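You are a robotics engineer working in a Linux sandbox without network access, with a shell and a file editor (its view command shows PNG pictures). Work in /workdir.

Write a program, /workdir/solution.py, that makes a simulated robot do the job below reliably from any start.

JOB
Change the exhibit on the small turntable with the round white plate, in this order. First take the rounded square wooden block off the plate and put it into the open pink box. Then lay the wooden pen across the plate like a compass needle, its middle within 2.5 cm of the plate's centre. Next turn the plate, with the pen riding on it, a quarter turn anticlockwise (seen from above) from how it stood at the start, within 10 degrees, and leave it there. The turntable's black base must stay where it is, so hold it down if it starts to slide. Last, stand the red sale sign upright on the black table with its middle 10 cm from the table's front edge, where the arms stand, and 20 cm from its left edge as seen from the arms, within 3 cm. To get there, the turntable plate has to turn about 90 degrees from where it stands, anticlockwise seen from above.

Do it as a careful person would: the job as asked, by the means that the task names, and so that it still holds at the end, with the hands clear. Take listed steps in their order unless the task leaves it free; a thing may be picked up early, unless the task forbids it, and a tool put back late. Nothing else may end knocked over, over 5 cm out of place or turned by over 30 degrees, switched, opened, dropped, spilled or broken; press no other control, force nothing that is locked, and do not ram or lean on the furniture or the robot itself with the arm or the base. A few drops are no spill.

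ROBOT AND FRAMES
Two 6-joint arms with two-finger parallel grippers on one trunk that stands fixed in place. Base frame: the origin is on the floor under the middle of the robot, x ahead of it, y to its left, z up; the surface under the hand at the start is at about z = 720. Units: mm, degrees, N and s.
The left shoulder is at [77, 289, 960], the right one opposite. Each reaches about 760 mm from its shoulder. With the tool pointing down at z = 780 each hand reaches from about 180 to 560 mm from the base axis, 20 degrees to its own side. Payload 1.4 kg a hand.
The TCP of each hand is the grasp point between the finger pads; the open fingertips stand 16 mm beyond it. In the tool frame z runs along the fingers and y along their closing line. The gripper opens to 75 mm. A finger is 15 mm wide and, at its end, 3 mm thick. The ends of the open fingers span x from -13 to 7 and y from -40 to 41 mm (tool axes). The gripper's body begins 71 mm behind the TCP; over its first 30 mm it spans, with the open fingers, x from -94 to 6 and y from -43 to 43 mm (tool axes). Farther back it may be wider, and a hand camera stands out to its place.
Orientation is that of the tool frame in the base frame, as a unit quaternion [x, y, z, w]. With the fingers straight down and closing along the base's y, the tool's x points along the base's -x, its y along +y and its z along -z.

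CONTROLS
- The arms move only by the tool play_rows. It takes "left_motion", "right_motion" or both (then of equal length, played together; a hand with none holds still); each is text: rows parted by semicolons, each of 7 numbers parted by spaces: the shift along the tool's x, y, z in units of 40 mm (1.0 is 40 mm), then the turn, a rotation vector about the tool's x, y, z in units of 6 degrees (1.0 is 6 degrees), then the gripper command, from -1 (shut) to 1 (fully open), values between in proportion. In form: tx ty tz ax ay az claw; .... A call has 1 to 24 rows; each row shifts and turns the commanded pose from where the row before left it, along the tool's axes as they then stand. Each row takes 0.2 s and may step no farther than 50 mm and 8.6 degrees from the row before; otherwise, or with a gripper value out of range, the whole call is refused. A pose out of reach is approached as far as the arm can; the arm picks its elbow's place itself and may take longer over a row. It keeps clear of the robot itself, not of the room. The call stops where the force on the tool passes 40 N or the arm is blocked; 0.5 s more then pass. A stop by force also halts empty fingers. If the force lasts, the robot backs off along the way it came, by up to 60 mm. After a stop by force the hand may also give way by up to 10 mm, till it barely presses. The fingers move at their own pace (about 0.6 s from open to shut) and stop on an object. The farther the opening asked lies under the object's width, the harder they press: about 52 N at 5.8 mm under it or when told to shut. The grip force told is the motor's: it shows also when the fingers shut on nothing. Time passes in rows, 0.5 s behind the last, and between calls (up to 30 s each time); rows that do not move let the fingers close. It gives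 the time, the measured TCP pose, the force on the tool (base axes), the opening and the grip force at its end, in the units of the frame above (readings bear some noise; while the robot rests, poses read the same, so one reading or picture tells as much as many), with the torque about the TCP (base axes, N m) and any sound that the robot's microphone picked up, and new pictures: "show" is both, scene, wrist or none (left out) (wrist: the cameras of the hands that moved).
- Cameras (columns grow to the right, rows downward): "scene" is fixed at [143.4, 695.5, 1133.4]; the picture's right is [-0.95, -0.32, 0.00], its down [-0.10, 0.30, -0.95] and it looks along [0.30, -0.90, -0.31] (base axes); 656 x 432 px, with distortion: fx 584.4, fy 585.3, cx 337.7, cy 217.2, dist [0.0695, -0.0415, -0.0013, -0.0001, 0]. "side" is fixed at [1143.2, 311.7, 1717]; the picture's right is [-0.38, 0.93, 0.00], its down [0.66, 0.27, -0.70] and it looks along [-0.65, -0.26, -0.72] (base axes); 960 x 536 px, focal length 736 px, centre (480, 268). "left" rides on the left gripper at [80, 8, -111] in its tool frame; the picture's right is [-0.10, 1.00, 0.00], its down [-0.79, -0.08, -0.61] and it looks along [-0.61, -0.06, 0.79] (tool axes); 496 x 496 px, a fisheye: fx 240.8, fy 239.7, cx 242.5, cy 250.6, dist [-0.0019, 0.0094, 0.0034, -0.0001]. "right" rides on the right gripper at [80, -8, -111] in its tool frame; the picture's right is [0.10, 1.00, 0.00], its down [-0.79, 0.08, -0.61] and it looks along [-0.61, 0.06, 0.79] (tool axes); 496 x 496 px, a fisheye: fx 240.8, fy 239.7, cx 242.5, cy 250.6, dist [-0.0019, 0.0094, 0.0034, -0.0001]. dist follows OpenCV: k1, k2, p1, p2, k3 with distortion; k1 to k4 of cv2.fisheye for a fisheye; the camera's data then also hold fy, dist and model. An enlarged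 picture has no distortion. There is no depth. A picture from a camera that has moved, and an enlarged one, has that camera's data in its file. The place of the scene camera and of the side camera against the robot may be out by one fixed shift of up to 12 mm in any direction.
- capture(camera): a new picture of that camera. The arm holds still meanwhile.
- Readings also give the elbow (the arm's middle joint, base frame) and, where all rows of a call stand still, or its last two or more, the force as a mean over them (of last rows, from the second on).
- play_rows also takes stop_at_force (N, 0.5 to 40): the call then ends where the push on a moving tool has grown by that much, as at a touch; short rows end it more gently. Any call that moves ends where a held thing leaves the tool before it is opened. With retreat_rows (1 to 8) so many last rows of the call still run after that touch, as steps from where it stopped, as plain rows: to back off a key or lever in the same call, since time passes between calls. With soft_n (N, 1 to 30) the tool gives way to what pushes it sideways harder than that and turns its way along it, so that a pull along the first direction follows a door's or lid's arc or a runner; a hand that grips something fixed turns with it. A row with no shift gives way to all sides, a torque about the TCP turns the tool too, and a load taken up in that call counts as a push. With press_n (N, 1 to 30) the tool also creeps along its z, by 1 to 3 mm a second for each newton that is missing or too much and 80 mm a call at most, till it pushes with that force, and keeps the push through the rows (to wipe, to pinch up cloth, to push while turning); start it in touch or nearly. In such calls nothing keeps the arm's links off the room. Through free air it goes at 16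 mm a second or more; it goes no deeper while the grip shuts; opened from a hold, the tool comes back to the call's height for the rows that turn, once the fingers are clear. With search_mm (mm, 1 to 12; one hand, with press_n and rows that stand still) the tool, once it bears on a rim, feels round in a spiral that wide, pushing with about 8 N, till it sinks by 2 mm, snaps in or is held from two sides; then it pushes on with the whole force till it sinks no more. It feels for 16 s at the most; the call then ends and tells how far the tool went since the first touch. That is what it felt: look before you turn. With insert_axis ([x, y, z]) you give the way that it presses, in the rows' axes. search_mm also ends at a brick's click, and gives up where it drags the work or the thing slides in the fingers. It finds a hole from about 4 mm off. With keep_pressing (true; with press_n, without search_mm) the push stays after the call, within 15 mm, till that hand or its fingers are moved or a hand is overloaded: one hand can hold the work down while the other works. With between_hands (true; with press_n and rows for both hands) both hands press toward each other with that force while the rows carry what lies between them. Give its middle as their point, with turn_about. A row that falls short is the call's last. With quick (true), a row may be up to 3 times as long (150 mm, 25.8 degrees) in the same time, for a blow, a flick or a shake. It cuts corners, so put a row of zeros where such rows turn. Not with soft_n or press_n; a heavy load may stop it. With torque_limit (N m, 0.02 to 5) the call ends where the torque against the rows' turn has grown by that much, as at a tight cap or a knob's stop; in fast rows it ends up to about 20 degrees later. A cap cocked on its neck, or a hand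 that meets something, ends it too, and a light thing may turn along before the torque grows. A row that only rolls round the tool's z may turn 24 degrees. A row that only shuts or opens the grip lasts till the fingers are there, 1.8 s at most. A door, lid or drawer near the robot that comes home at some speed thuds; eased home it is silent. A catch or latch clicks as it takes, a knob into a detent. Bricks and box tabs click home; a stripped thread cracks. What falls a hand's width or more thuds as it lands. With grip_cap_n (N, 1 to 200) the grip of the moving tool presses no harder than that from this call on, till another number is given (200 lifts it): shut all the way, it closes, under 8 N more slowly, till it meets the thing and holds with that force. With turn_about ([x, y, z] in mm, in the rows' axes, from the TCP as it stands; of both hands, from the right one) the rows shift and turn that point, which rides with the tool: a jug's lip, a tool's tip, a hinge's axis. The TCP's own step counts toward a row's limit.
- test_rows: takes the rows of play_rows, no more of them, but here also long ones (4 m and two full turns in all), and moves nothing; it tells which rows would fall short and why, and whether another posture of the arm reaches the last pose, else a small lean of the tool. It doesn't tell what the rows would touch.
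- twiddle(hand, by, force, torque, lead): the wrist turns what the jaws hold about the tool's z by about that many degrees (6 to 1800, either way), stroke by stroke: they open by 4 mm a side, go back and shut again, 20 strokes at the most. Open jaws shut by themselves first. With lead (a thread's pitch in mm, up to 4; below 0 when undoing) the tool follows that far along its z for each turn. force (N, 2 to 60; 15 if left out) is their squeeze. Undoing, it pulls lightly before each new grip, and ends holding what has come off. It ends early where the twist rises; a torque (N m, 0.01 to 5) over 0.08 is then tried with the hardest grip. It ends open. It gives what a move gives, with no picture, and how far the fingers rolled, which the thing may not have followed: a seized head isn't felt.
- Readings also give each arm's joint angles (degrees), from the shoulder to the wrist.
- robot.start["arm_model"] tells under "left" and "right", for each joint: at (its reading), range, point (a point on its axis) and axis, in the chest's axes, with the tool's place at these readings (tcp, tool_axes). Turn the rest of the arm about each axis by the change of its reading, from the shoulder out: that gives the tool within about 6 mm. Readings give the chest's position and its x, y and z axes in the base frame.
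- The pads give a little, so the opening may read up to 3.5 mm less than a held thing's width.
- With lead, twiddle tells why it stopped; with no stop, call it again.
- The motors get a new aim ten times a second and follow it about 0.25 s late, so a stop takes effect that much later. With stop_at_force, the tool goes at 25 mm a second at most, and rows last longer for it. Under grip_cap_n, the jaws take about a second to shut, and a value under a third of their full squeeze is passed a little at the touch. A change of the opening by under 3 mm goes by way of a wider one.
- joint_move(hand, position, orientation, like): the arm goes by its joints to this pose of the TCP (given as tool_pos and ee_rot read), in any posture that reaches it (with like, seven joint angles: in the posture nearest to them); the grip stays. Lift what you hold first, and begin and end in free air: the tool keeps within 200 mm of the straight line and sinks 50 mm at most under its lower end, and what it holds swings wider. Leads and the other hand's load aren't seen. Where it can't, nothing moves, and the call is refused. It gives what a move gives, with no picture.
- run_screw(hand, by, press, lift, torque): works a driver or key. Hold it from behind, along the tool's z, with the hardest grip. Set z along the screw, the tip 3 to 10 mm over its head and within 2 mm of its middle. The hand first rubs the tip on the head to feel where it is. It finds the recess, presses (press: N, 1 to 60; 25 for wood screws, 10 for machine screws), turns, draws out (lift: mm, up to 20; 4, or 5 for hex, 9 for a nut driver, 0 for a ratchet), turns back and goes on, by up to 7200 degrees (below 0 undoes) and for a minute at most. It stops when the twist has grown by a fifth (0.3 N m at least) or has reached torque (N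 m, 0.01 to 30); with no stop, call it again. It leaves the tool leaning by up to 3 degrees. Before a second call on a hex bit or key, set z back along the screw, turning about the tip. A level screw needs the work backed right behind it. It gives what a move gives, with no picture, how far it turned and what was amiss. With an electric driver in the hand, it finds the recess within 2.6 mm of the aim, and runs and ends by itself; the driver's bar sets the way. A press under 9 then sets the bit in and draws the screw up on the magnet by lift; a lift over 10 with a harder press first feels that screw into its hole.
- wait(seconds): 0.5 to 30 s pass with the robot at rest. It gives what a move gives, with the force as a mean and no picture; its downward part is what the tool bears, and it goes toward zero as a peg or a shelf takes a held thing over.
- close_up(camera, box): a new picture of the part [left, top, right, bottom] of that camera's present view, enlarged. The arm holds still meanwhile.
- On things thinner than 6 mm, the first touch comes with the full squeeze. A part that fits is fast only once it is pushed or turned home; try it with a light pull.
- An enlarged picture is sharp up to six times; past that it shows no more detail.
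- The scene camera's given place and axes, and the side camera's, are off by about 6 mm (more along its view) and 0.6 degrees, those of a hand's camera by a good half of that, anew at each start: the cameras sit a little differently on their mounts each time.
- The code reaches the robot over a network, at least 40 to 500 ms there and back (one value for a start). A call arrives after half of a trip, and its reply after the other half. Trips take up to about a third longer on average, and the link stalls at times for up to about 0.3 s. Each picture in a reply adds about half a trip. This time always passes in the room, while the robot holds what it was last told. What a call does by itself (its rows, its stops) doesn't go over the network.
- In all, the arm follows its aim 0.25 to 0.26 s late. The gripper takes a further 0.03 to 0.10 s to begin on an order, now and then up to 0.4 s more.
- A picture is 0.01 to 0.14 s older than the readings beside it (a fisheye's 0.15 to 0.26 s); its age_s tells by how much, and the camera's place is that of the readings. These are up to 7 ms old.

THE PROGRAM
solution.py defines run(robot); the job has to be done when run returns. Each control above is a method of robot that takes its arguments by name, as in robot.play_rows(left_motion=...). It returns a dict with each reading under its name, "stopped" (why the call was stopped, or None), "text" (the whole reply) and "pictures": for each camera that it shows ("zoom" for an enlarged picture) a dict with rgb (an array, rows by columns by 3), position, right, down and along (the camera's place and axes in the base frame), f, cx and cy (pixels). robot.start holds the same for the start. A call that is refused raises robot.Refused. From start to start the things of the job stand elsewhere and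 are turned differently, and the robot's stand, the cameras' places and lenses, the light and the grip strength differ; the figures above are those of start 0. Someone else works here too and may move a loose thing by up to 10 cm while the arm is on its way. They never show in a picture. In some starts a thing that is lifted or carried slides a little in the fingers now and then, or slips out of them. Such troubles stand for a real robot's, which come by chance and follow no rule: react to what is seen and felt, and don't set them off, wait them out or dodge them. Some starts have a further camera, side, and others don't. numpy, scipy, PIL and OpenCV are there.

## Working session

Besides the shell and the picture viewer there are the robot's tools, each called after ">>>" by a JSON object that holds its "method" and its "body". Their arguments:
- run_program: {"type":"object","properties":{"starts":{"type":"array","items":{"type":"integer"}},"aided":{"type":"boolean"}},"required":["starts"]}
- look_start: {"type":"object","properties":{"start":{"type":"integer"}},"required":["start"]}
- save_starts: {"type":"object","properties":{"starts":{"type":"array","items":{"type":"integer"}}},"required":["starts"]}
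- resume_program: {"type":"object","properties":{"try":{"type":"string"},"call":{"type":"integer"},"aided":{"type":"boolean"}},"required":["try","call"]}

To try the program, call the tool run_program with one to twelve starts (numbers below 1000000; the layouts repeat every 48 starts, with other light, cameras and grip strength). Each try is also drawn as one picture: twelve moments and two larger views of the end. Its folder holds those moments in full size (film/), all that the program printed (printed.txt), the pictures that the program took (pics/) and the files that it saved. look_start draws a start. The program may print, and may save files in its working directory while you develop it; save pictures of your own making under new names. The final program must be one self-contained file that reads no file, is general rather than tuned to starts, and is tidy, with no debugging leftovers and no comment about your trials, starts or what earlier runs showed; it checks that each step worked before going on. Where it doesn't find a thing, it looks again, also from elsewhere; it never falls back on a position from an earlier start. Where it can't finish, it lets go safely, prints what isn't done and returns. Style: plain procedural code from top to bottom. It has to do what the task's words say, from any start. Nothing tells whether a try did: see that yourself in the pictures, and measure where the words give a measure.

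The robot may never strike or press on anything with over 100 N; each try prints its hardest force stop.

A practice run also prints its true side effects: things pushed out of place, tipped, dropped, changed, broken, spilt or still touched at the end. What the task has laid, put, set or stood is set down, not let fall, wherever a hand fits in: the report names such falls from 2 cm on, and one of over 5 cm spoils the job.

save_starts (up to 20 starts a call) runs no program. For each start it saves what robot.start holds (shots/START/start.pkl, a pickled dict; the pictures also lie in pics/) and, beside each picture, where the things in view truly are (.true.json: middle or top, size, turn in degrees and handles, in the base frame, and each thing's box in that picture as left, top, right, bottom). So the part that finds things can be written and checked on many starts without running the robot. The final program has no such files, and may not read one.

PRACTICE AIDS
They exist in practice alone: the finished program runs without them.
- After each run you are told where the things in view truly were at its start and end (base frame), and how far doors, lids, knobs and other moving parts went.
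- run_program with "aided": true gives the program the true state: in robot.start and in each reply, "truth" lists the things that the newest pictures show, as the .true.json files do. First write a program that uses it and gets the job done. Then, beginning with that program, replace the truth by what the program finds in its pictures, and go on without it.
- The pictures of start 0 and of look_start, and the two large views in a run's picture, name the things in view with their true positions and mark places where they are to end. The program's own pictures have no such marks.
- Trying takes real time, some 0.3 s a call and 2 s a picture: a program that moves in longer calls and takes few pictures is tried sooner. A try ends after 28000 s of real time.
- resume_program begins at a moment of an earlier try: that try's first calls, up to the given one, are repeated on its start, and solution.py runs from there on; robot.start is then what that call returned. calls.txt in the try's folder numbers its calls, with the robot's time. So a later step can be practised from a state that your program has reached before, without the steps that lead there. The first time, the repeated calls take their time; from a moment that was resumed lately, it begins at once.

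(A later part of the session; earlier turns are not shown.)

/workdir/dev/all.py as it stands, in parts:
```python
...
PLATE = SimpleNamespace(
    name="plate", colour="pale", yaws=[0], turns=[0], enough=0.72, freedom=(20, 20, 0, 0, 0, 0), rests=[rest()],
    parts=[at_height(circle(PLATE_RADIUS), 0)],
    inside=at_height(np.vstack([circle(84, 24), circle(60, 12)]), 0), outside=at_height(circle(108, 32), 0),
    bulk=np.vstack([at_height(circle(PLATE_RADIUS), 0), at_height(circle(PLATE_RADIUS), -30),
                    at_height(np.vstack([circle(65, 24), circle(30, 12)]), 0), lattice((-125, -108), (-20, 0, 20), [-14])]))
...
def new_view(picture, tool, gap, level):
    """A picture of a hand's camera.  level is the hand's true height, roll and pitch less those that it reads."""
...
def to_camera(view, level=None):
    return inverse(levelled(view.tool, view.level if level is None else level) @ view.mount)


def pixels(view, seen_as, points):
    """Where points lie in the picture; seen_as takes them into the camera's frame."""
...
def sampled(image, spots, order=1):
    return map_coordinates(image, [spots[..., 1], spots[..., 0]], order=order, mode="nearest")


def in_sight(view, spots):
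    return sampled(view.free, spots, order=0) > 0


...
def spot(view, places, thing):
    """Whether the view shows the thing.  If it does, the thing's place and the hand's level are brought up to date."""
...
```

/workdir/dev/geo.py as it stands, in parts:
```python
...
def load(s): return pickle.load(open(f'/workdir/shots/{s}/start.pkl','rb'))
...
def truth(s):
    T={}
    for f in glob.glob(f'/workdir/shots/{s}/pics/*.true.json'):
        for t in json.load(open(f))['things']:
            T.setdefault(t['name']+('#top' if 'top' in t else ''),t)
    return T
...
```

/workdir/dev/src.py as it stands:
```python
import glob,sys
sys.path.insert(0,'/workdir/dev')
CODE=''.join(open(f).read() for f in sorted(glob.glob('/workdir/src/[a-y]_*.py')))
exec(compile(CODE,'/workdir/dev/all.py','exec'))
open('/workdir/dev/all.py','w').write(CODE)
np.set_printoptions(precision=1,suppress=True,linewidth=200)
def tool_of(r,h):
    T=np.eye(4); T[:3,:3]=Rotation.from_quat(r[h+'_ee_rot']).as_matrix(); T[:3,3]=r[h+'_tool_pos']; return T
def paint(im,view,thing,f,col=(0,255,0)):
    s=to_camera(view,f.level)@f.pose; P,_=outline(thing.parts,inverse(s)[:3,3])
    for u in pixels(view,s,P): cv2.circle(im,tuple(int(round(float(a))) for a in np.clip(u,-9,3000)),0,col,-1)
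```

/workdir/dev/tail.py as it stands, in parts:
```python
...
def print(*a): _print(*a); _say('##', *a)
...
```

View /workdir/dev/o.png

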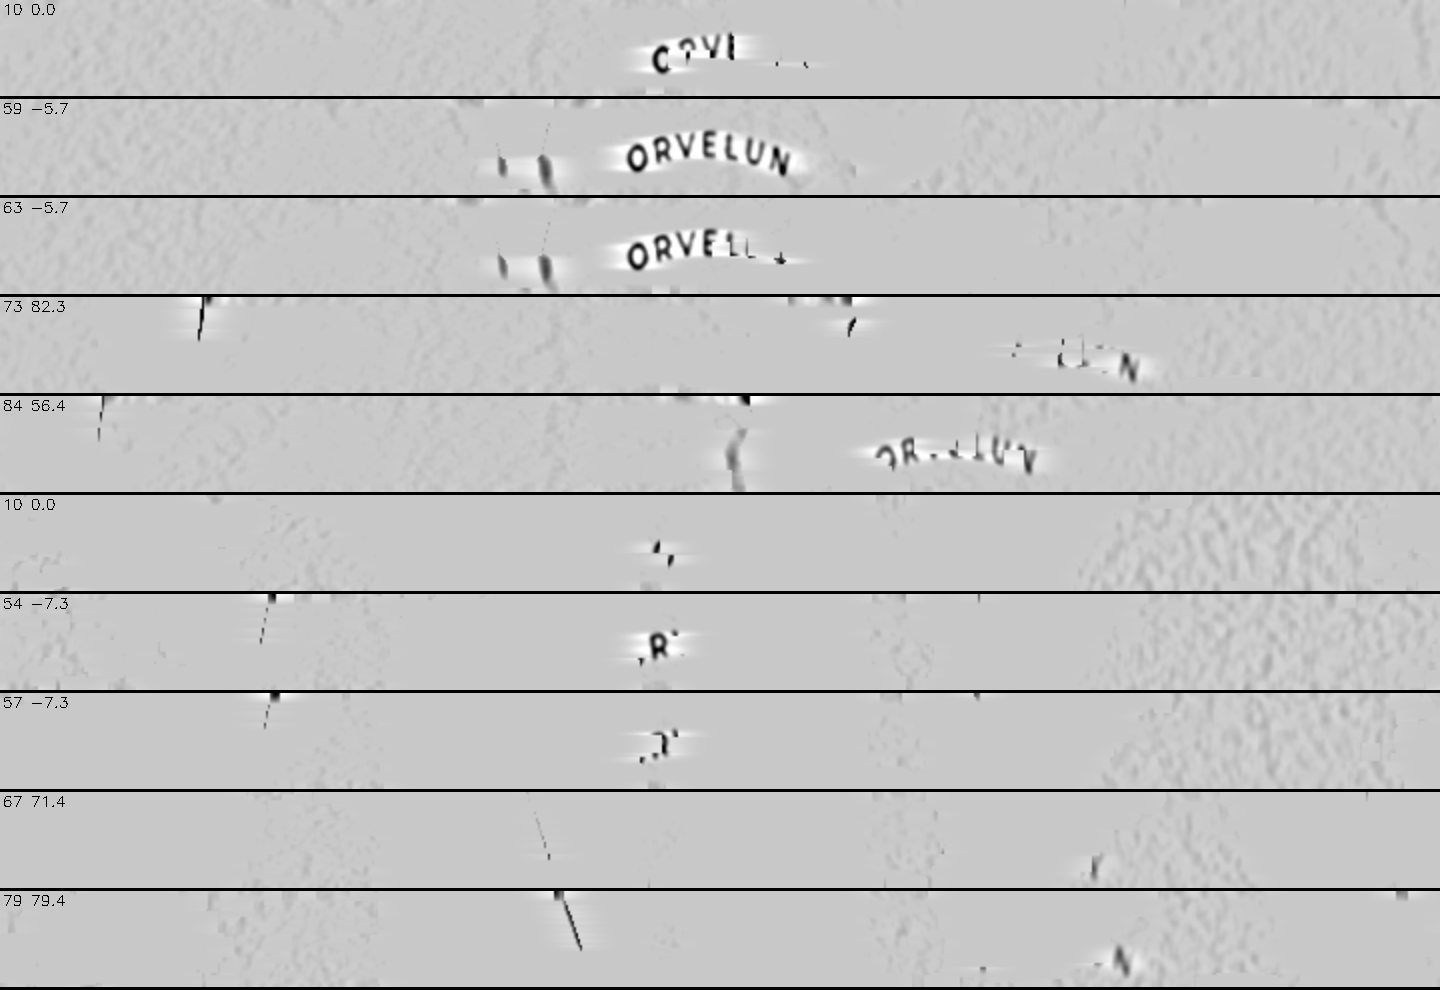

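```bash
cd /workdir; cat dev/t_see.py; cat > dev/t1.py <<'EOF'
exec(open('/workdir/dev/src.py').read())
import geo
A=[];B=[]
for s in range(60):
    d=geo.load(s); T=geo.truth(s); pc=np.array(T['show turntable top#top']['top'],float)
    for h in('left','right'):
        p=d['pictures'][h]; v=new_view(p,tool_of(d,h),75,(-3,0,0)); P={}
        if not spot(v,P,PLATE): continue
        sp=pixels(v,to_camera(v)@P['plate'],PLATE.inside); ok=in_sight(v,sp)
        c=np.median(np.array([sampled(p['rgb'][:,:,k].astype(float),sp)[ok] for k in range(3)]),axis=1)
        rgb=cv2.GaussianBlur(p['rgb'].astype(np.float32),(0,0),0.7)[v.free>0]; lo,hi=rgb.min(1),rgb.max(1)
        m=(lo>110)&(hi<250)&(lo>0.72*hi); w=np.median(rgb[m]/rgb[m][:,1:2],axis=0)
        A.append([c[0]/c[1],c[2]/c[1],c[1]]); B.append([w[0],w[2],m.sum()])
A=np.array(A);B=np.array(B); np.set_printoptions(precision=3)
print(len(A),np.percentile(A,[0,10,50,90,100],axis=0)); print(np.percentile(B[:,:2]-A[:,:2],[0,10,50,90,100],axis=0), B[:,2].min())
EOF
python dev/t1.py
```

```text
exec(open('/workdir/dev/src.py').read())
import geo,time
def report(v,places,th,tru,tyaw):
    C=likely_poses(v,places,th)
    F=[fit(v,th,c@frame(yaw=t),th.freedom) for c in C for t in th.turns]
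    good=[f for f in F if np.hypot(*(f.pose[:2,3]-tru[:2]))<32]; bad=[f for f in F if np.hypot(*(f.pose[:2,3]-tru[:2]))>=32]
    ok=spot(v,places,th); o='%s %.2f/%.2f'%(th.name,max([f.quality for f in good]+[0]),max([f.quality for f in bad]+[0]))
    if ok:
        P=places[th.name]; e=P[:2,3]-tru[:2]
        o+=' e%.0f'%np.hypot(*e)+('!' if np.hypot(*e)>32 else '')
        if th is not PLATE:
            dy=wrapped(yaw_of(P)-tyaw,360 if th is PEN else 180); o+=' y%.0f'%dy+('!' if abs(dy)>20 else '')
    else: o+=' --'
    return o
if __name__=='__main__':
  for s in map(int,sys.argv[1:]):
    d=geo.load(s); T=geo.truth(s); pc=np.array(T['show turntable top#top']['top']); line=[]
    for h in('left','right'):
        v=new_view(d['pictures'][h],tool_of(d,h),75,[-4,0,0]); places={}
        tru={'plate':(pc,0),'table':(pc+[-220,420,0],0),'box':(T['gift box']['centre'],T['gift box']['yaw']),'pen':(T['wooden pen']['centre'],0),'block':(T['wooden soap bar']['centre'],90),'sign':(T['sale sign']['centre'],90)}
        for th in ((PLATE,TABLE,PEN,BLOCK,SIGN) if h=='left' else (PLATE,BOX,BLOCK)):
            line.append(report(v,places,th,np.array(tru[th.name][0]),tru[th.name][1]))
    print(s,' | '.join(line))
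115 [[  0.95    0.91  193.128]
 [  0.997   0.959 217.25 ]
 [  1.009   0.992 246.049]
 [  1.045   1.007 254.871]
 [  1.124   1.032 255.   ]]
[[-0.098 -0.064]
 [-0.021 -0.017]
 [ 0.006  0.   ]
 [ 0.041  0.053]
 [ 0.133  0.125]] 10589.0
```

```bash
cd /workdir; for s in 26 33 9 44; do echo == $s; grep -n -E "LOOK|plate q|block q|pick_up|set_down|held|##" runs/012_start$s/trace.txt | awk '/box_the_block/{f=1} f' | sed -E 's/box_the_block>|lay_the_pen>|transfer>//g; s/TRUE \[[^]]*\] yaw None tilt None/T/' | cut -d: -f2- | awk '/turn_the_plate/{exit} {print}' | grep -v -E "LOOK" | cut -c1-150 | head -19; done
```

```text
== 26
    plate q0.85 at [ 424.9 -104.3  762. ] yaw 0 tilt 0  T 0.0
    block q0.85 at [ 428.6 -110.4  762. ] yaw 95 tilt 0  TRUE [430.0, -110.0, 782.0] yaw -90.0 tilt 0 
13-15 r pick_up>advance>move 13 [ 429 -118  877] y95 p15 err [ 2.6  2.1 -0.3] 0.4 gap 74.9 F [ 2 -1  1]
    plate q0.89 at [429.  -86.4 762. ] yaw 0 tilt 0  T 0.0
    block q0.89 at [429.5 -93.6 762. ] yaw 93 tilt 0  TRUE [430.0, -110.0, 782.0] yaw -90.0 tilt 0 
17-18 r pick_up>move 1 [430 -95 828] y93 p15 err [1.2 0.8 0.7] 0.1 gap 38.0 F [-7 -4  0]
19-19 r pick_up>move 1 [430 -95 803] y93 p15 err [-0.9 -0.9  0.3] 0.1 gap 38.0 F [ 0 -1  1]
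21-22 r pick_up>move 1 [428 -96 837] y93 p15 err [ 0.4 -0.2 -0.5] 0.2 gap 5.9 F [ 6  2 -1]
    held q0.93 [428.3 -91.9 797. ] yaw 93 tilt 3 change [ 1.9  1.6  0.5 -0.1  3.1  0.3] TRUE ([428.0, -110.0, 816.0], -90.0, 0)
    plate q0.89 at [429.9 -85.4 762. ] yaw 0 tilt 0  T -0.0
    held q0.82 [ 341.1 -341.1  795.8] yaw -39 tilt 3 change [ 1.1 -0.6 -3.3  0.3 -3.4  0.3] TRUE ([335.0, -330.0, 818.0], 138.0, 5)
    plate q0.97 at [ 422.8 -107.5  762. ] yaw 0 tilt 0  T -0.0
27-28 r set_down>move 1 [ 333 -344  779] y-41 p14 err [-0.5 -0.5 -1.6] 0.1 gap 5.9 F [0 1 1]
29-29 r set_down>move 1 [ 333 -344  764] y-41 p14 err [1.1 0.4 1.6] 0.2 gap 5.9 F [ 1 -1  2]
31-31 r set_down>move 1 [ 332 -342  845] y-40 p15 err [ 1.2 -1.6  0.3] 0.3 gap 36.0 F [ 0 -1 -1]
    plate q0.98 at [ 420.5 -105.4  762. ] yaw 0 tilt 0  T -0.0
    block q0.86 at [ 337.6 -346.9  724. ] yaw -41 tilt 0  TRUE [333.0, -340.0, 743.0] yaw 137.0 tilt 0 
    plate q0.98 at [442.9 -89.1 762. ] yaw 0 tilt 0  T -0.0
36-36 r pick_up>advance>move 22 [326 103 837] y3 p5 err [ 0.2 -1.2 -0.1] 0.3 gap 74.9 F [-5 -8  0]
== 33
    plate q0.80 at [422.2 -51.2 762. ] yaw 0 tilt 0  T 0.0
    block q0.86 at [427.7 -55.2 762. ] yaw 98 tilt 0  TRUE [430.0, -60.0, 782.0] yaw -90.0 tilt 0 
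13-15 r pick_up>advance>move 14 [430 -76 872] y98 p35 err [-0.7 -1.9 -1.9] 0.3 gap 75.0 F [1 1 2]
    plate q0.97 at [429.  -46.1 762. ] yaw 0 tilt 0  T 0.0
    block q0.87 at [428.6 -49.3 762. ] yaw 92 tilt 0  TRUE [430.0, -60.0, 782.0] yaw -90.0 tilt 0 
17-17 r pick_up>move 1 [429 -56 826] y92 p35 err [-1.1  1.3  0.4] 0.3 gap 37.6 F [-1 -1  2]
18-18 r pick_up>move 1 [429 -56 801] y92 p35 err [ 0.7 -1.1  1. ] 0.4 gap 37.6 F [-1  1  3]
20-20 r pick_up>move 1 [430 -57 835] y92 p35 err [-0.5 -1.3 -1.3] 0.9 gap 5.8 F [-1  0 -2]
    held q0.94 [426.3 -46.3 783.1] yaw 92 tilt 7 change [  4.7   1.  -12.5  -0.6  -7.   -0.2] TRUE ([426.0, -59.0, 800.0], -90.0, 10)
    plate q0.93 at [430.2 -45.5 762. ] yaw 0 tilt 0  T 0.0
    held q0.93 [ 394.1 -309.3  797.8] yaw 0 tilt 1 change [-1.3 -0.  -0.3  0.3  0.6  0.7] TRUE ([386.0, -309.0, 821.0], 178.0, 4)
    plate q0.98 at [425.5 -51.5 762. ] yaw 0 tilt 0  T 0.0
26-27 r set_down>move 1 [ 393 -313  788] y-1 p29 err [-0.4  0.1 -0.7] 0.5 gap 5.8 F [ 0 -1  2]
28-28 r set_down>move 1 [ 393 -313  773] y-1 p29 err [ 0.  -0.1  2.4] 0.4 gap 5.8 F [0 0 4]
30-30 r set_down>move 1 [ 388 -313  854] y-2 p29 err [1.7 0.3 0.8] 0.7 gap 35.9 F [-1  0 -1]
    plate q0.99 at [425.3 -50.4 762. ] yaw 0 tilt 0  T 0.0
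    block q0.89 at [ 399.  -310.8  724. ] yaw -1 tilt 0  TRUE [391.0, -313.0, 743.0] yaw 176.0 tilt 0 
    plate q0.98 at [440.5 -34.7 762. ] yaw 0 tilt 0  T 0.0
34-34 l pick_up>advance>move 9 [318 213 837] y3 p5 err [ 0.3 -0.   0.9] 0.5 gap 75.0 F [0 1 1]
== 9
    plate q0.99 at [427.5  36.5 762. ] yaw 0 tilt 0  T 0.0
    block q0.86 at [433.2  36.5 762. ] yaw 93 tilt 0  TRUE [430.0, 40.0, 782.0] yaw -90.0 tilt 0 
13-14 r pick_up>advance>move 19 [434  15 872] y93 p35 err [0.2 1.2 1.4] 0.4 gap 75.1 F [-5 -2 -1]
    plate q0.95 at [431.2  52.3 762. ] yaw -0 tilt 0  T 0.0
    block q0.89 at [430.6  48.8 762. ] yaw 89 tilt 0  TRUE [430.0, 40.0, 782.0] yaw -90.0 tilt 0 
16-17 r pick_up>move 1 [431  42 826] y89 p35 err [-1.2 -1.8 -4.5] 0.6 gap 38.1 F [ 4  2 -2]
18-18 r pick_up>move 1 [431  42 801] y89 p35 err [-2.3  2.2  3.7] 0.5 gap 38.1 F [1 0 2]
20-21 r pick_up>move 1 [428  44 840] y89 p35 err [ 0.  -0.5  0.7] 0.1 gap 6.2 F [ 2  1 -3]
    held q0.85 [429.1  50.9 800.7] yaw 89 tilt 3 change [ 2.7  1.6  3.  -0.3  2.9 -0.2] TRUE ([431.0, 40.0, 816.0], -90.0, 0)
    plate q0.90 at [428.2  55.6 762. ] yaw 0 tilt 0  T 0.7
## setback: the right arm was stopped: stopped in row 8 (right hand): the held thing left the tool; the commanded pose is now the measured one
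    plate q0.95 at [428.5  35.2 762. ] yaw 0 tilt 0  T 0.6
    block q0.86 at [416.9 -21.  762. ] yaw 95 tilt 0  TRUE [414.0, -16.0, 782.0] yaw -88.0 tilt 0 
28-29 r pick_up>advance>move 17 [417 -18 877] y95 p0 err [-0.4 -0.9 -4. ] 0.4 gap 75.1 F [2 1 0]
    plate q0.81 at [429.6  55.4 762. ] yaw 0 tilt 0  T 0.6
    block q0.95 at [413.1  -8.1 762. ] yaw 91 tilt 0  TRUE [414.0, -16.0, 782.0] yaw -88.0 tilt 0 
31-32 r pick_up>move 1 [413  -5 827] y91 p0 err [ 0.4 -1.2 -1. ] 0.4 gap 51.0 F [-2 -1  0]
33-33 r pick_up>move 1 [413  -5 802] y91 p0 err [ 0.6 -0.9  1.8] 0.2 gap 51.0 F [-1  0  1]
35-36 r pick_up>move 1 [414  -6 839] y92 p0 err [-0.6  1.1  0.3] 0.5 gap 6.2 F [0 0 0]
== 44
    plate q0.91 at [477.5  -4.4 762. ] yaw -0 tilt 0  T 0.0
    block q0.87 at [483.1  -7.6 762. ] yaw 93 tilt 0  TRUE [480.0, -10.0, 782.0] yaw -90.0 tilt 0 
13-14 r pick_up>advance>move 18 [484 -29 872] y93 p35 err [ 0.5  1.1 -2.1] 0.2 gap 74.9 F [5 1 0]
    plate q0.92 at [481.6   1.  762. ] yaw -0 tilt 0  T 0.0
    block q0.89 at [481.2  -2.7 762. ] yaw 91 tilt 0  TRUE [480.0, -10.0, 782.0] yaw -90.0 tilt 0 
16-16 r pick_up>move 1 [481  -9 826] y91 p35 err [-0.7 -1.1  1.2] 0.6 gap 37.4 F [-2 -1  1]
17-17 r pick_up>move 1 [481  -9 801] y91 p35 err [-0.1  0.7  0.9] 0.3 gap 37.4 F [-1  0  1]
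19-20 r pick_up>move 1 [482  -8 837] y92 p35 err [1.2 0.  2. ] 0.4 gap 6.2 F [ 2  0 -1]
    held q0.89 [483.1  -2.  800. ] yaw 91 tilt 3 change [ 0.6 -0.5  1.  -0.3  2.4 -0.3] TRUE ([481.0, -10.0, 818.0], -89.0, 0)
    plate q0.88 at [482.3   1.7 762. ] yaw 0 tilt 0  T 0.3
## setback: the right arm was stopped: stopped in row 12 (right hand): the held thing left the tool; the commanded pose is now the measured one
    plate q0.90 at [478.4  -5.  762. ] yaw 0 tilt 0  T 0.5
    block q0.88 at [503.8 -59.9 762. ] yaw 59 tilt 0  TRUE [500.0, -62.0, 782.0] yaw -123.0 tilt 0 
27-28 r pick_up>advance>move 16 [493 -78 872] y59 p35 err [ 0.5 -0.5 -1.2] 0.1 gap 74.5 F [ 5  2 -1]
    plate q0.89 at [483.3  -1.1 762. ] yaw 0 tilt 0  T 0.5
    block q0.86 at [506.2 -56.2 762. ] yaw 59 tilt 0  TRUE [500.0, -62.0, 782.0] yaw -123.0 tilt 0 
30-31 r pick_up>move 1 [503 -62 826] y59 p35 err [1.9 0.4 2.2] 0.4 gap 51.5 F [-8 -4  1]
32-32 r pick_up>move 1 [503 -62 801] y59 p35 err [-1.2 -0.5  0.4] 0.2 gap 51.5 F [0 0 2]
34-34 r pick_up>move 1 [502 -62 837] y59 p35 err [-1.  -0.4 -1.5] 0.5 gap 6.2 F [ 0 -1 -4]
```

```bash
cd /workdir; cat > dev/tr.sh <<'EOF'
#!/bin/sh
# dev/tr.sh RUN FROM_PATTERN TO_PATTERN
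f=$(ls -d /workdir/runs/*$1 | tail -1)/trace.txt
awk -v a="$2" -v b="$3" '$0~a{f=1} f&&b!=""&&$0~b{exit} f' $f | sed -E 's/box_the_block>|lay_the_pen>|stand_the_sign>|turn_the_plate>|transfer>|>move//g; s/TRUE \[[^]]*\] yaw None tilt None/T/; s/ +/ /g; s/\.0([],])/\1/g; s/ yaw -?0 tilt 0 T / T /' | awk '/LOOK/{printf "%s%s L", (n++?"\n":""), $1; k=1; next} /^ (plate|block|pen|sign|box|table|held|level)/{printf ";%s", $0; next} {printf "\n%s", $0}' | grep -v '^$' | cut -c1-330; echo
EOF
chmod +x dev/tr.sh; for s in 26 33; do echo == $s; dev/tr.sh 012_start$s 'lay_the_pen.*pick_up' turn_the_plate; done
```

```text
== 26
36-36 r pick_up>advance 22 [326 103 837] y3 p5 err [ 0.2 -1.2 -0.1] 0.3 gap 74.9 F [-5 -8 0]37 L; plate q0.98 at [435.5 -81.2 762. ] T -0.0; pen q0.89 at [301.5 114.5 720. ] yaw -177 tilt 0 TRUE [316, 102, 741] yaw 0.0 tilt 0 ; level [-2.7 -2. 2.6]
38-39 r pick_up>advance 4 [302 115 837] y3 p0 err [ 0.2 0.9 -0.7] 0.4 gap 74.9 F [1 1 0]
40 L; plate q1.00 at [434.6 -78.1 762. ] T -0.0; pen q0.98 at [312.3 116.2 720. ] yaw 3 tilt 0 TRUE [316, 102, 741] yaw 0.0 tilt 0 ; level [-4.3 -2.7 2.8]
41-41 r pick_up 1 [317 116 787] y3 p5 err [ 0.1 0.5 -1. ] 0.4 gap 50.8 F [-5 -4 1]
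42-42 r pick_up 1 [317 116 762] y3 p5 err [-1.1 0.2 1.8] 0.2 gap 50.8 F [0 0 2]
44-45 r pick_up 1 [316 116 803] y3 p5 err [0.4 0.3 2. ] 0.3 gap 5.9 F [ 2 2 -2]
46 L; held q0.93 [318.9 116.7 758.4] yaw 3 tilt 8 change [ 6.1 -0.4 -3.6 0.2 -8.2 -0.3] TRUE ([318, 103, 774], 0, 6); plate q0.99 at [434.9 -77.5 762. ] T -0.0; level [-5.8 -2.5 3. ]
47-49 r carry>advance 19 [431 -74 838] y135 p3 err [-0.4 -1.5 -1.9] 0.6 gap 5.9 F [-4 -3 -1]
50 L; held q0.95 [433.1 -78.4 787.3] yaw 135 tilt 3 change [ 1. 0.2 -2.8 -0.2 -2.8 -0.2] TRUE ([437, -93, 809], 132, 2); plate q0.88 at [426.9 -85.8 762. ] T -0.0; level [-3.2 -1.5 2.9]
51-51 r set_down 1 [423 -81 823] y134 p6 err [0.5 0.1 1. ] 0.2 gap 5.9 F [ 0 -1 1]
52-52 r set_down 1 [423 -81 808] y134 p6 err [2.4 2.8 9.4] 1.1 gap 5.9 F [1 1 6]
54-54 r set_down 1 [422 -80 893] y134 p6 err [ 1. -1.7 -4.3] 0.6 gap 36.0 F [ 1 -1 -2]
55-55 r inspect_exhibit>take_over>park>travel 1 [ 320 -310 980] y0 p15 err [-0.5 1.1 -0.8] 0.6 gap 36.0 F [ 0 0 -2]
56-57 l inspect_exhibit>read_plate>travel 1 [438 -93 894] y-46 p25 err [ 0.6 -0. -0.2] 0.1 gap 74.9 F [ 4 -3 1]
58 L; plate q0.91 at [ 428.8 -100.6 762. ] T -5.7; pen q0.96 at [ 434.7 -102.3 762. ] yaw 132 tilt 0 TRUE [435, -100, 783] yaw 130.0 tilt 0 ; level [ 1.7 1.3 -1.2]
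## inspect -6.5 -6.5 slid 0.3 pen off 6.2

== 33
34-34 l pick_up>advance 9 [318 213 837] y3 p5 err [ 0.3 -0. 0.9] 0.5 gap 75.0 F [0 1 1]35 L; plate q0.99 at [434.9 -38. 762. ] T 0.0; pen q0.95 at [310.8 210.8 720. ] yaw 2 tilt 0 TRUE [313, 208, 741] yaw 0.0 tilt 0 ; level [ 0.1 -0.7 -0. ]
36-37 l pick_up 1 [317 211 787] y2 p0 err [-0.1 0.5 -0.7] 0.2 gap 51.0 F [-1 0 -1]
38-38 l pick_up 1 [317 211 762] y2 p0 err [-0.9 -0. 0.7] 0.1 gap 51.0 F [ 2 -1 0]
40-41 l pick_up 1 [316 212 802] y2 p0 err [-1.3 0.2 0. ] 0.2 gap 5.8 F [-1 0 -1]
42 L; held q0.92 [309.2 213.6 762.6] yaw 2 tilt 5 change [-0.3 2.7 2.6 -1.8 -4.3 -0.1] TRUE ([311, 211, 780], 0, 1); plate q0.99 at [435. -38.1 762. ] T 0.0; level [-0. -0.9 -0. ]
43-44 l carry>advance 15 [441 -32 831] y68 p5 err [-1.1 0. -4.6] 0.6 gap 5.8 F [ 6 -3 -1]
45 L; held q0.93 [433.4 -37. 785.2] yaw 68 tilt 3 change [ 0.6 0.5 -2.2 -0.3 -2.4 -0.1] TRUE ([436, -35, 803], 66, 5); plate q0.95 at [428.3 -51.5 762. ] T 0.0; level [-2.2 -0.6 0.3]
46-47 l set_down 1 [436 -45 815] y66 p7 err [-2.1 0.8 -4. ] 0.6 gap 5.8 F [-2 2 2]
48-48 l set_down 1 [436 -45 800] y66 p7 err [ 3.5 -2.2 10.3] 1.1 gap 5.8 F [ 8 -4 5]
50-50 l set_down 1 [439 -45 885] y66 p7 err [-0.5 2.6 -5.4] 0.3 gap 35.9 F [ 1 0 -1]
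51-52 l inspect_exhibit>read_plate>travel 2 [435 -42 894] y-42 p25 err [-0.9 1.1 -3.7] 0.4 gap 35.9 F [-4 4 -1]
53 L; plate q0.94 at [429.3 -48. 762. ] T -7.3; pen q0.92 at [435.3 -50.4 762. ] yaw 67 tilt 0 TRUE [435, -51, 783] yaw 64.0 tilt 0 ; level [-0.1 0.6 -0.3]
## inspect -1.5 -1.5 slid 0.8 pen off 6.5
```

```bash
cd /workdir; for s in 26 33; do echo == $s; dev/tr.sh 012_start$s 'stand_the_sign.*pick_up' 'sign off' | sed -E 's/; plate q[^;]*//'; done
```

```text
== 26
87-88 l pick_up>advance 7 [537 -4 896] y-59 p51 err [-0.3 -0.1 0.3] 0.1 gap 74.9 F [ 6 -2 0]89 L; sign q0.93 at [651.2 -71.1 720. ] yaw 90 tilt 0 TRUE [641, -66, 805] yaw -90.0 tilt 0 ; level [ 3.8 2.4 -2.3]
90-91 l pick_up>advance 5 [631 9 900] y-70 p75 err [-0.4 -0.5 -0.8] 0.6 gap 74.9 F [ 1 -1 1]
92 L; sign q0.62 at [649.8 -39.6 720. ] yaw 109 tilt 0 TRUE [641, -66, 805] yaw -90.0 tilt 0 ; level [ 8.3 4.2 -1.8]
93-93 l pick_up 1 [630 18 885] y-71 p70 err [-0.1 -0.4 1.3] 0.6 gap 74.9 F [-12 2 1]
94-94 l pick_up 1 [647 -31 856] y-71 p70 err [0. 0.8 0.9] 0.7 gap 74.9 F [-8 4 1]
95-95 l pick_up 1 [647 -31 856] y-71 p70 err [-0.5 -1.3 0.2] 0.2 gap 5.9 F [-4 1 2]
97-98 l pick_up 1 [646 -32 878] y-71 p70 err [-1.1 0.8 -3.9] 1.3 gap 5.6 F [ 0 1 -4]
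99 L; held q0.12 [646.1 -37.8 738. ] yaw 109 tilt 1 change [-0. 0. 0. 0. -0. 0.] TRUE ([657, -64, 820], -71, 2); level [ 6.7 3.9 -3. ]
100-101 l carry>advance 7 [531 47 875] y-77 p70 err [-0.3 0.2 0.4] 0.4 gap 5.6 F [ 5 0 -4]
102 L; held q0.17 [534.4 39.4 739.1] yaw 103 tilt 0 change [-0. 0. 0. -0. 0. -0.] TRUE ([537, 12, 824], -78, 2); level [ 0.1 2.9 -1.8]
103-104 l carry>advance 8 [426 105 876] y-85 p70 err [-1.2 0.9 1.1] 0.1 gap 5.6 F [ 4 1 -3]
105 L; held q0.07 [426. 97.4 740.6] yaw 95 tilt 0 change [ 0. 0. 0. 0. -0. 0.] TRUE ([429, 72, 833], -86, 2); level [ 0.1 2.9 -1.8]
106-107 l carry>advance 6 [313 127 878] y-88 p70 err [0.3 0.3 0.7] 0.3 gap 5.6 F [ 2 0 -3]
108 L; held q0.13 [314.6 118. 742.8] yaw 92 tilt 0 change [ 0. 0. 0. -0. 0. 0.] TRUE ([315, 90, 835], -89, 2); level [ 0.1 2.9 -1.8]
109-109 l set_down 1 [313 127 868] y-88 p70 err [-0.3 -0.2 0.6] 0.3 gap 5.6 F [0 1 0]
110-110 l set_down 1 [313 127 853] y-88 p70 err [ 1.3 -1.1 -0.1] 0.3 gap 5.6 F [1 2 1]
112-112 l set_down 1 [315 134 928] y-89 p71 err [ 1.4 -0. 4.2] 0.8 gap 74.6 F [ 1 -1 -1]
113-113 l travel 1 [384 138 990] y0 p3 err [-0.4 -0.1 1.9] 0.7 gap 74.6 F [-5 3 -3]
114 L; table q0.87 at [204.2 316.6 720. ] yaw 2 tilt 0; sign q0.88 at [318.5 91. 720. ] yaw 94 tilt 0 TRUE [320, 94, 805] yaw -88.0 tilt 0 ; level [4.3 0.6 0.7]

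== 33
82-83 l pick_up>advance 7 [490 78 903] y-56 p36 err [-1.6 -1. -0.5] 0.3 gap 74.7 F [ 9 -3 2]84 L; sign q0.90 at [599.4 19.8 720. ] yaw 92 tilt 0 TRUE [595, 18, 805] yaw -90.0 tilt 0 ; level [ 2.2 0.4 -1.7]
85-85 l pick_up>advance 7 [593 93 918] y-83 p60 err [0.1 1.1 1.5] 0.4 gap 74.7 F [-8 -1 0]
86 L; sign q0.73 at [599.5 11.9 720. ] yaw 93 tilt 0 TRUE [595, 18, 805] yaw -90.0 tilt 0 ; level [ 7.9 -0.3 -2.9]
87-88 l pick_up 1 [594 68 893] y-82 p60 err [ 1.5 1.2 -0.6] 0.2 gap 74.7 F [0 0 1]
89-89 l pick_up 1 [601 21 856] y-82 p60 err [-0. -1.6 3. ] 0.6 gap 74.7 F [-4 2 1]
90-90 l pick_up 1 [598 21 856] y-82 p60 err [ 0.1 1.7 -2.4] 0.7 gap 6.0 F [-3 1 -1]
92-93 l pick_up 1 [599 22 876] y-82 p60 err [-2.8 0.6 -5.1] 0.6 gap 5.5 F [-1 0 -5]
94 L; held q0.95 [596.2 14.4 739.4] yaw 97 tilt 5 change [ 1.1 -0.6 2.6 0.7 -4.1 -0.8] TRUE ([597, 20, 822], -83, 1); level [ 7.9 -0.3 -2.9]
95-96 l carry>advance 7 [514 120 872] y-85 p62 err [-2.9 0.5 -0.7] 0.6 gap 5.5 F [-1 0 -5]
97 L; held q0.97 [511.9 106.4 734.2] yaw 94 tilt 8 change [-0.3 -0.4 -5.9 -0.8 -5.9 0.1] TRUE ([512, 113, 825], -86, 3); level [ 7.9 -0.3 -2.9]
98-99 l carry>advance 8 [375 177 874] y-83 p67 err [-1.1 -0.5 -0.4] 0.3 gap 5.5 F [ 2 2 -4]
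100 L; held q0.99 [377.1 149.2 738.5] yaw 96 tilt 2 change [-0.1 -0. -0.3 0. 0.1 -0.3] TRUE ([378, 164, 830], -84, 8); level [ 7.3 0.1 -3.3]
101-102 l carry>advance 4 [306 205 876] y-82 p70 err [ 1. 0.1 -0.7] 0.2 gap 5.5 F [ 2 2 -4]
103 L; held q1.00 [312.8 172.4 741.7] yaw 97 tilt 0 change [ 0. -0.2 0.4 -0. 0.1 -0.1] TRUE ([314, 191, 833], -82, 11); level [14.2 1.2 -4.4]
104-104 l set_down 1 [306 205 866] y-82 p70 err [ 0.2 -0.4 -1.1] 0.7 gap 5.5 F [ 0 -1 1]
105-105 l set_down 1 [306 205 851] y-82 p70 err [ 2.5 -3.3 9.8] 2.0 gap 5.5 F [-1 0 5]
107-107 l set_down 1 [306 211 929] y-81 p72 err [ 0.1 -1.5 2.4] 0.3 gap 75.0 F [ 1 -1 -1]
108-108 l travel 1 [381 192 990] y0 p3 err [ 1.5 1.1 -0.5] 0.4 gap 75.0 F [-1 0 -1]
109 L; table q0.88 at [201.6 378. 720. ] yaw 3 tilt 0; sign q0.95 at [317.7 167.6 720. ] yaw 100 tilt 0 TRUE [318, 165, 805] yaw -82.0 tilt 0 ; level [ 5.3 0.2 -0.4]
```

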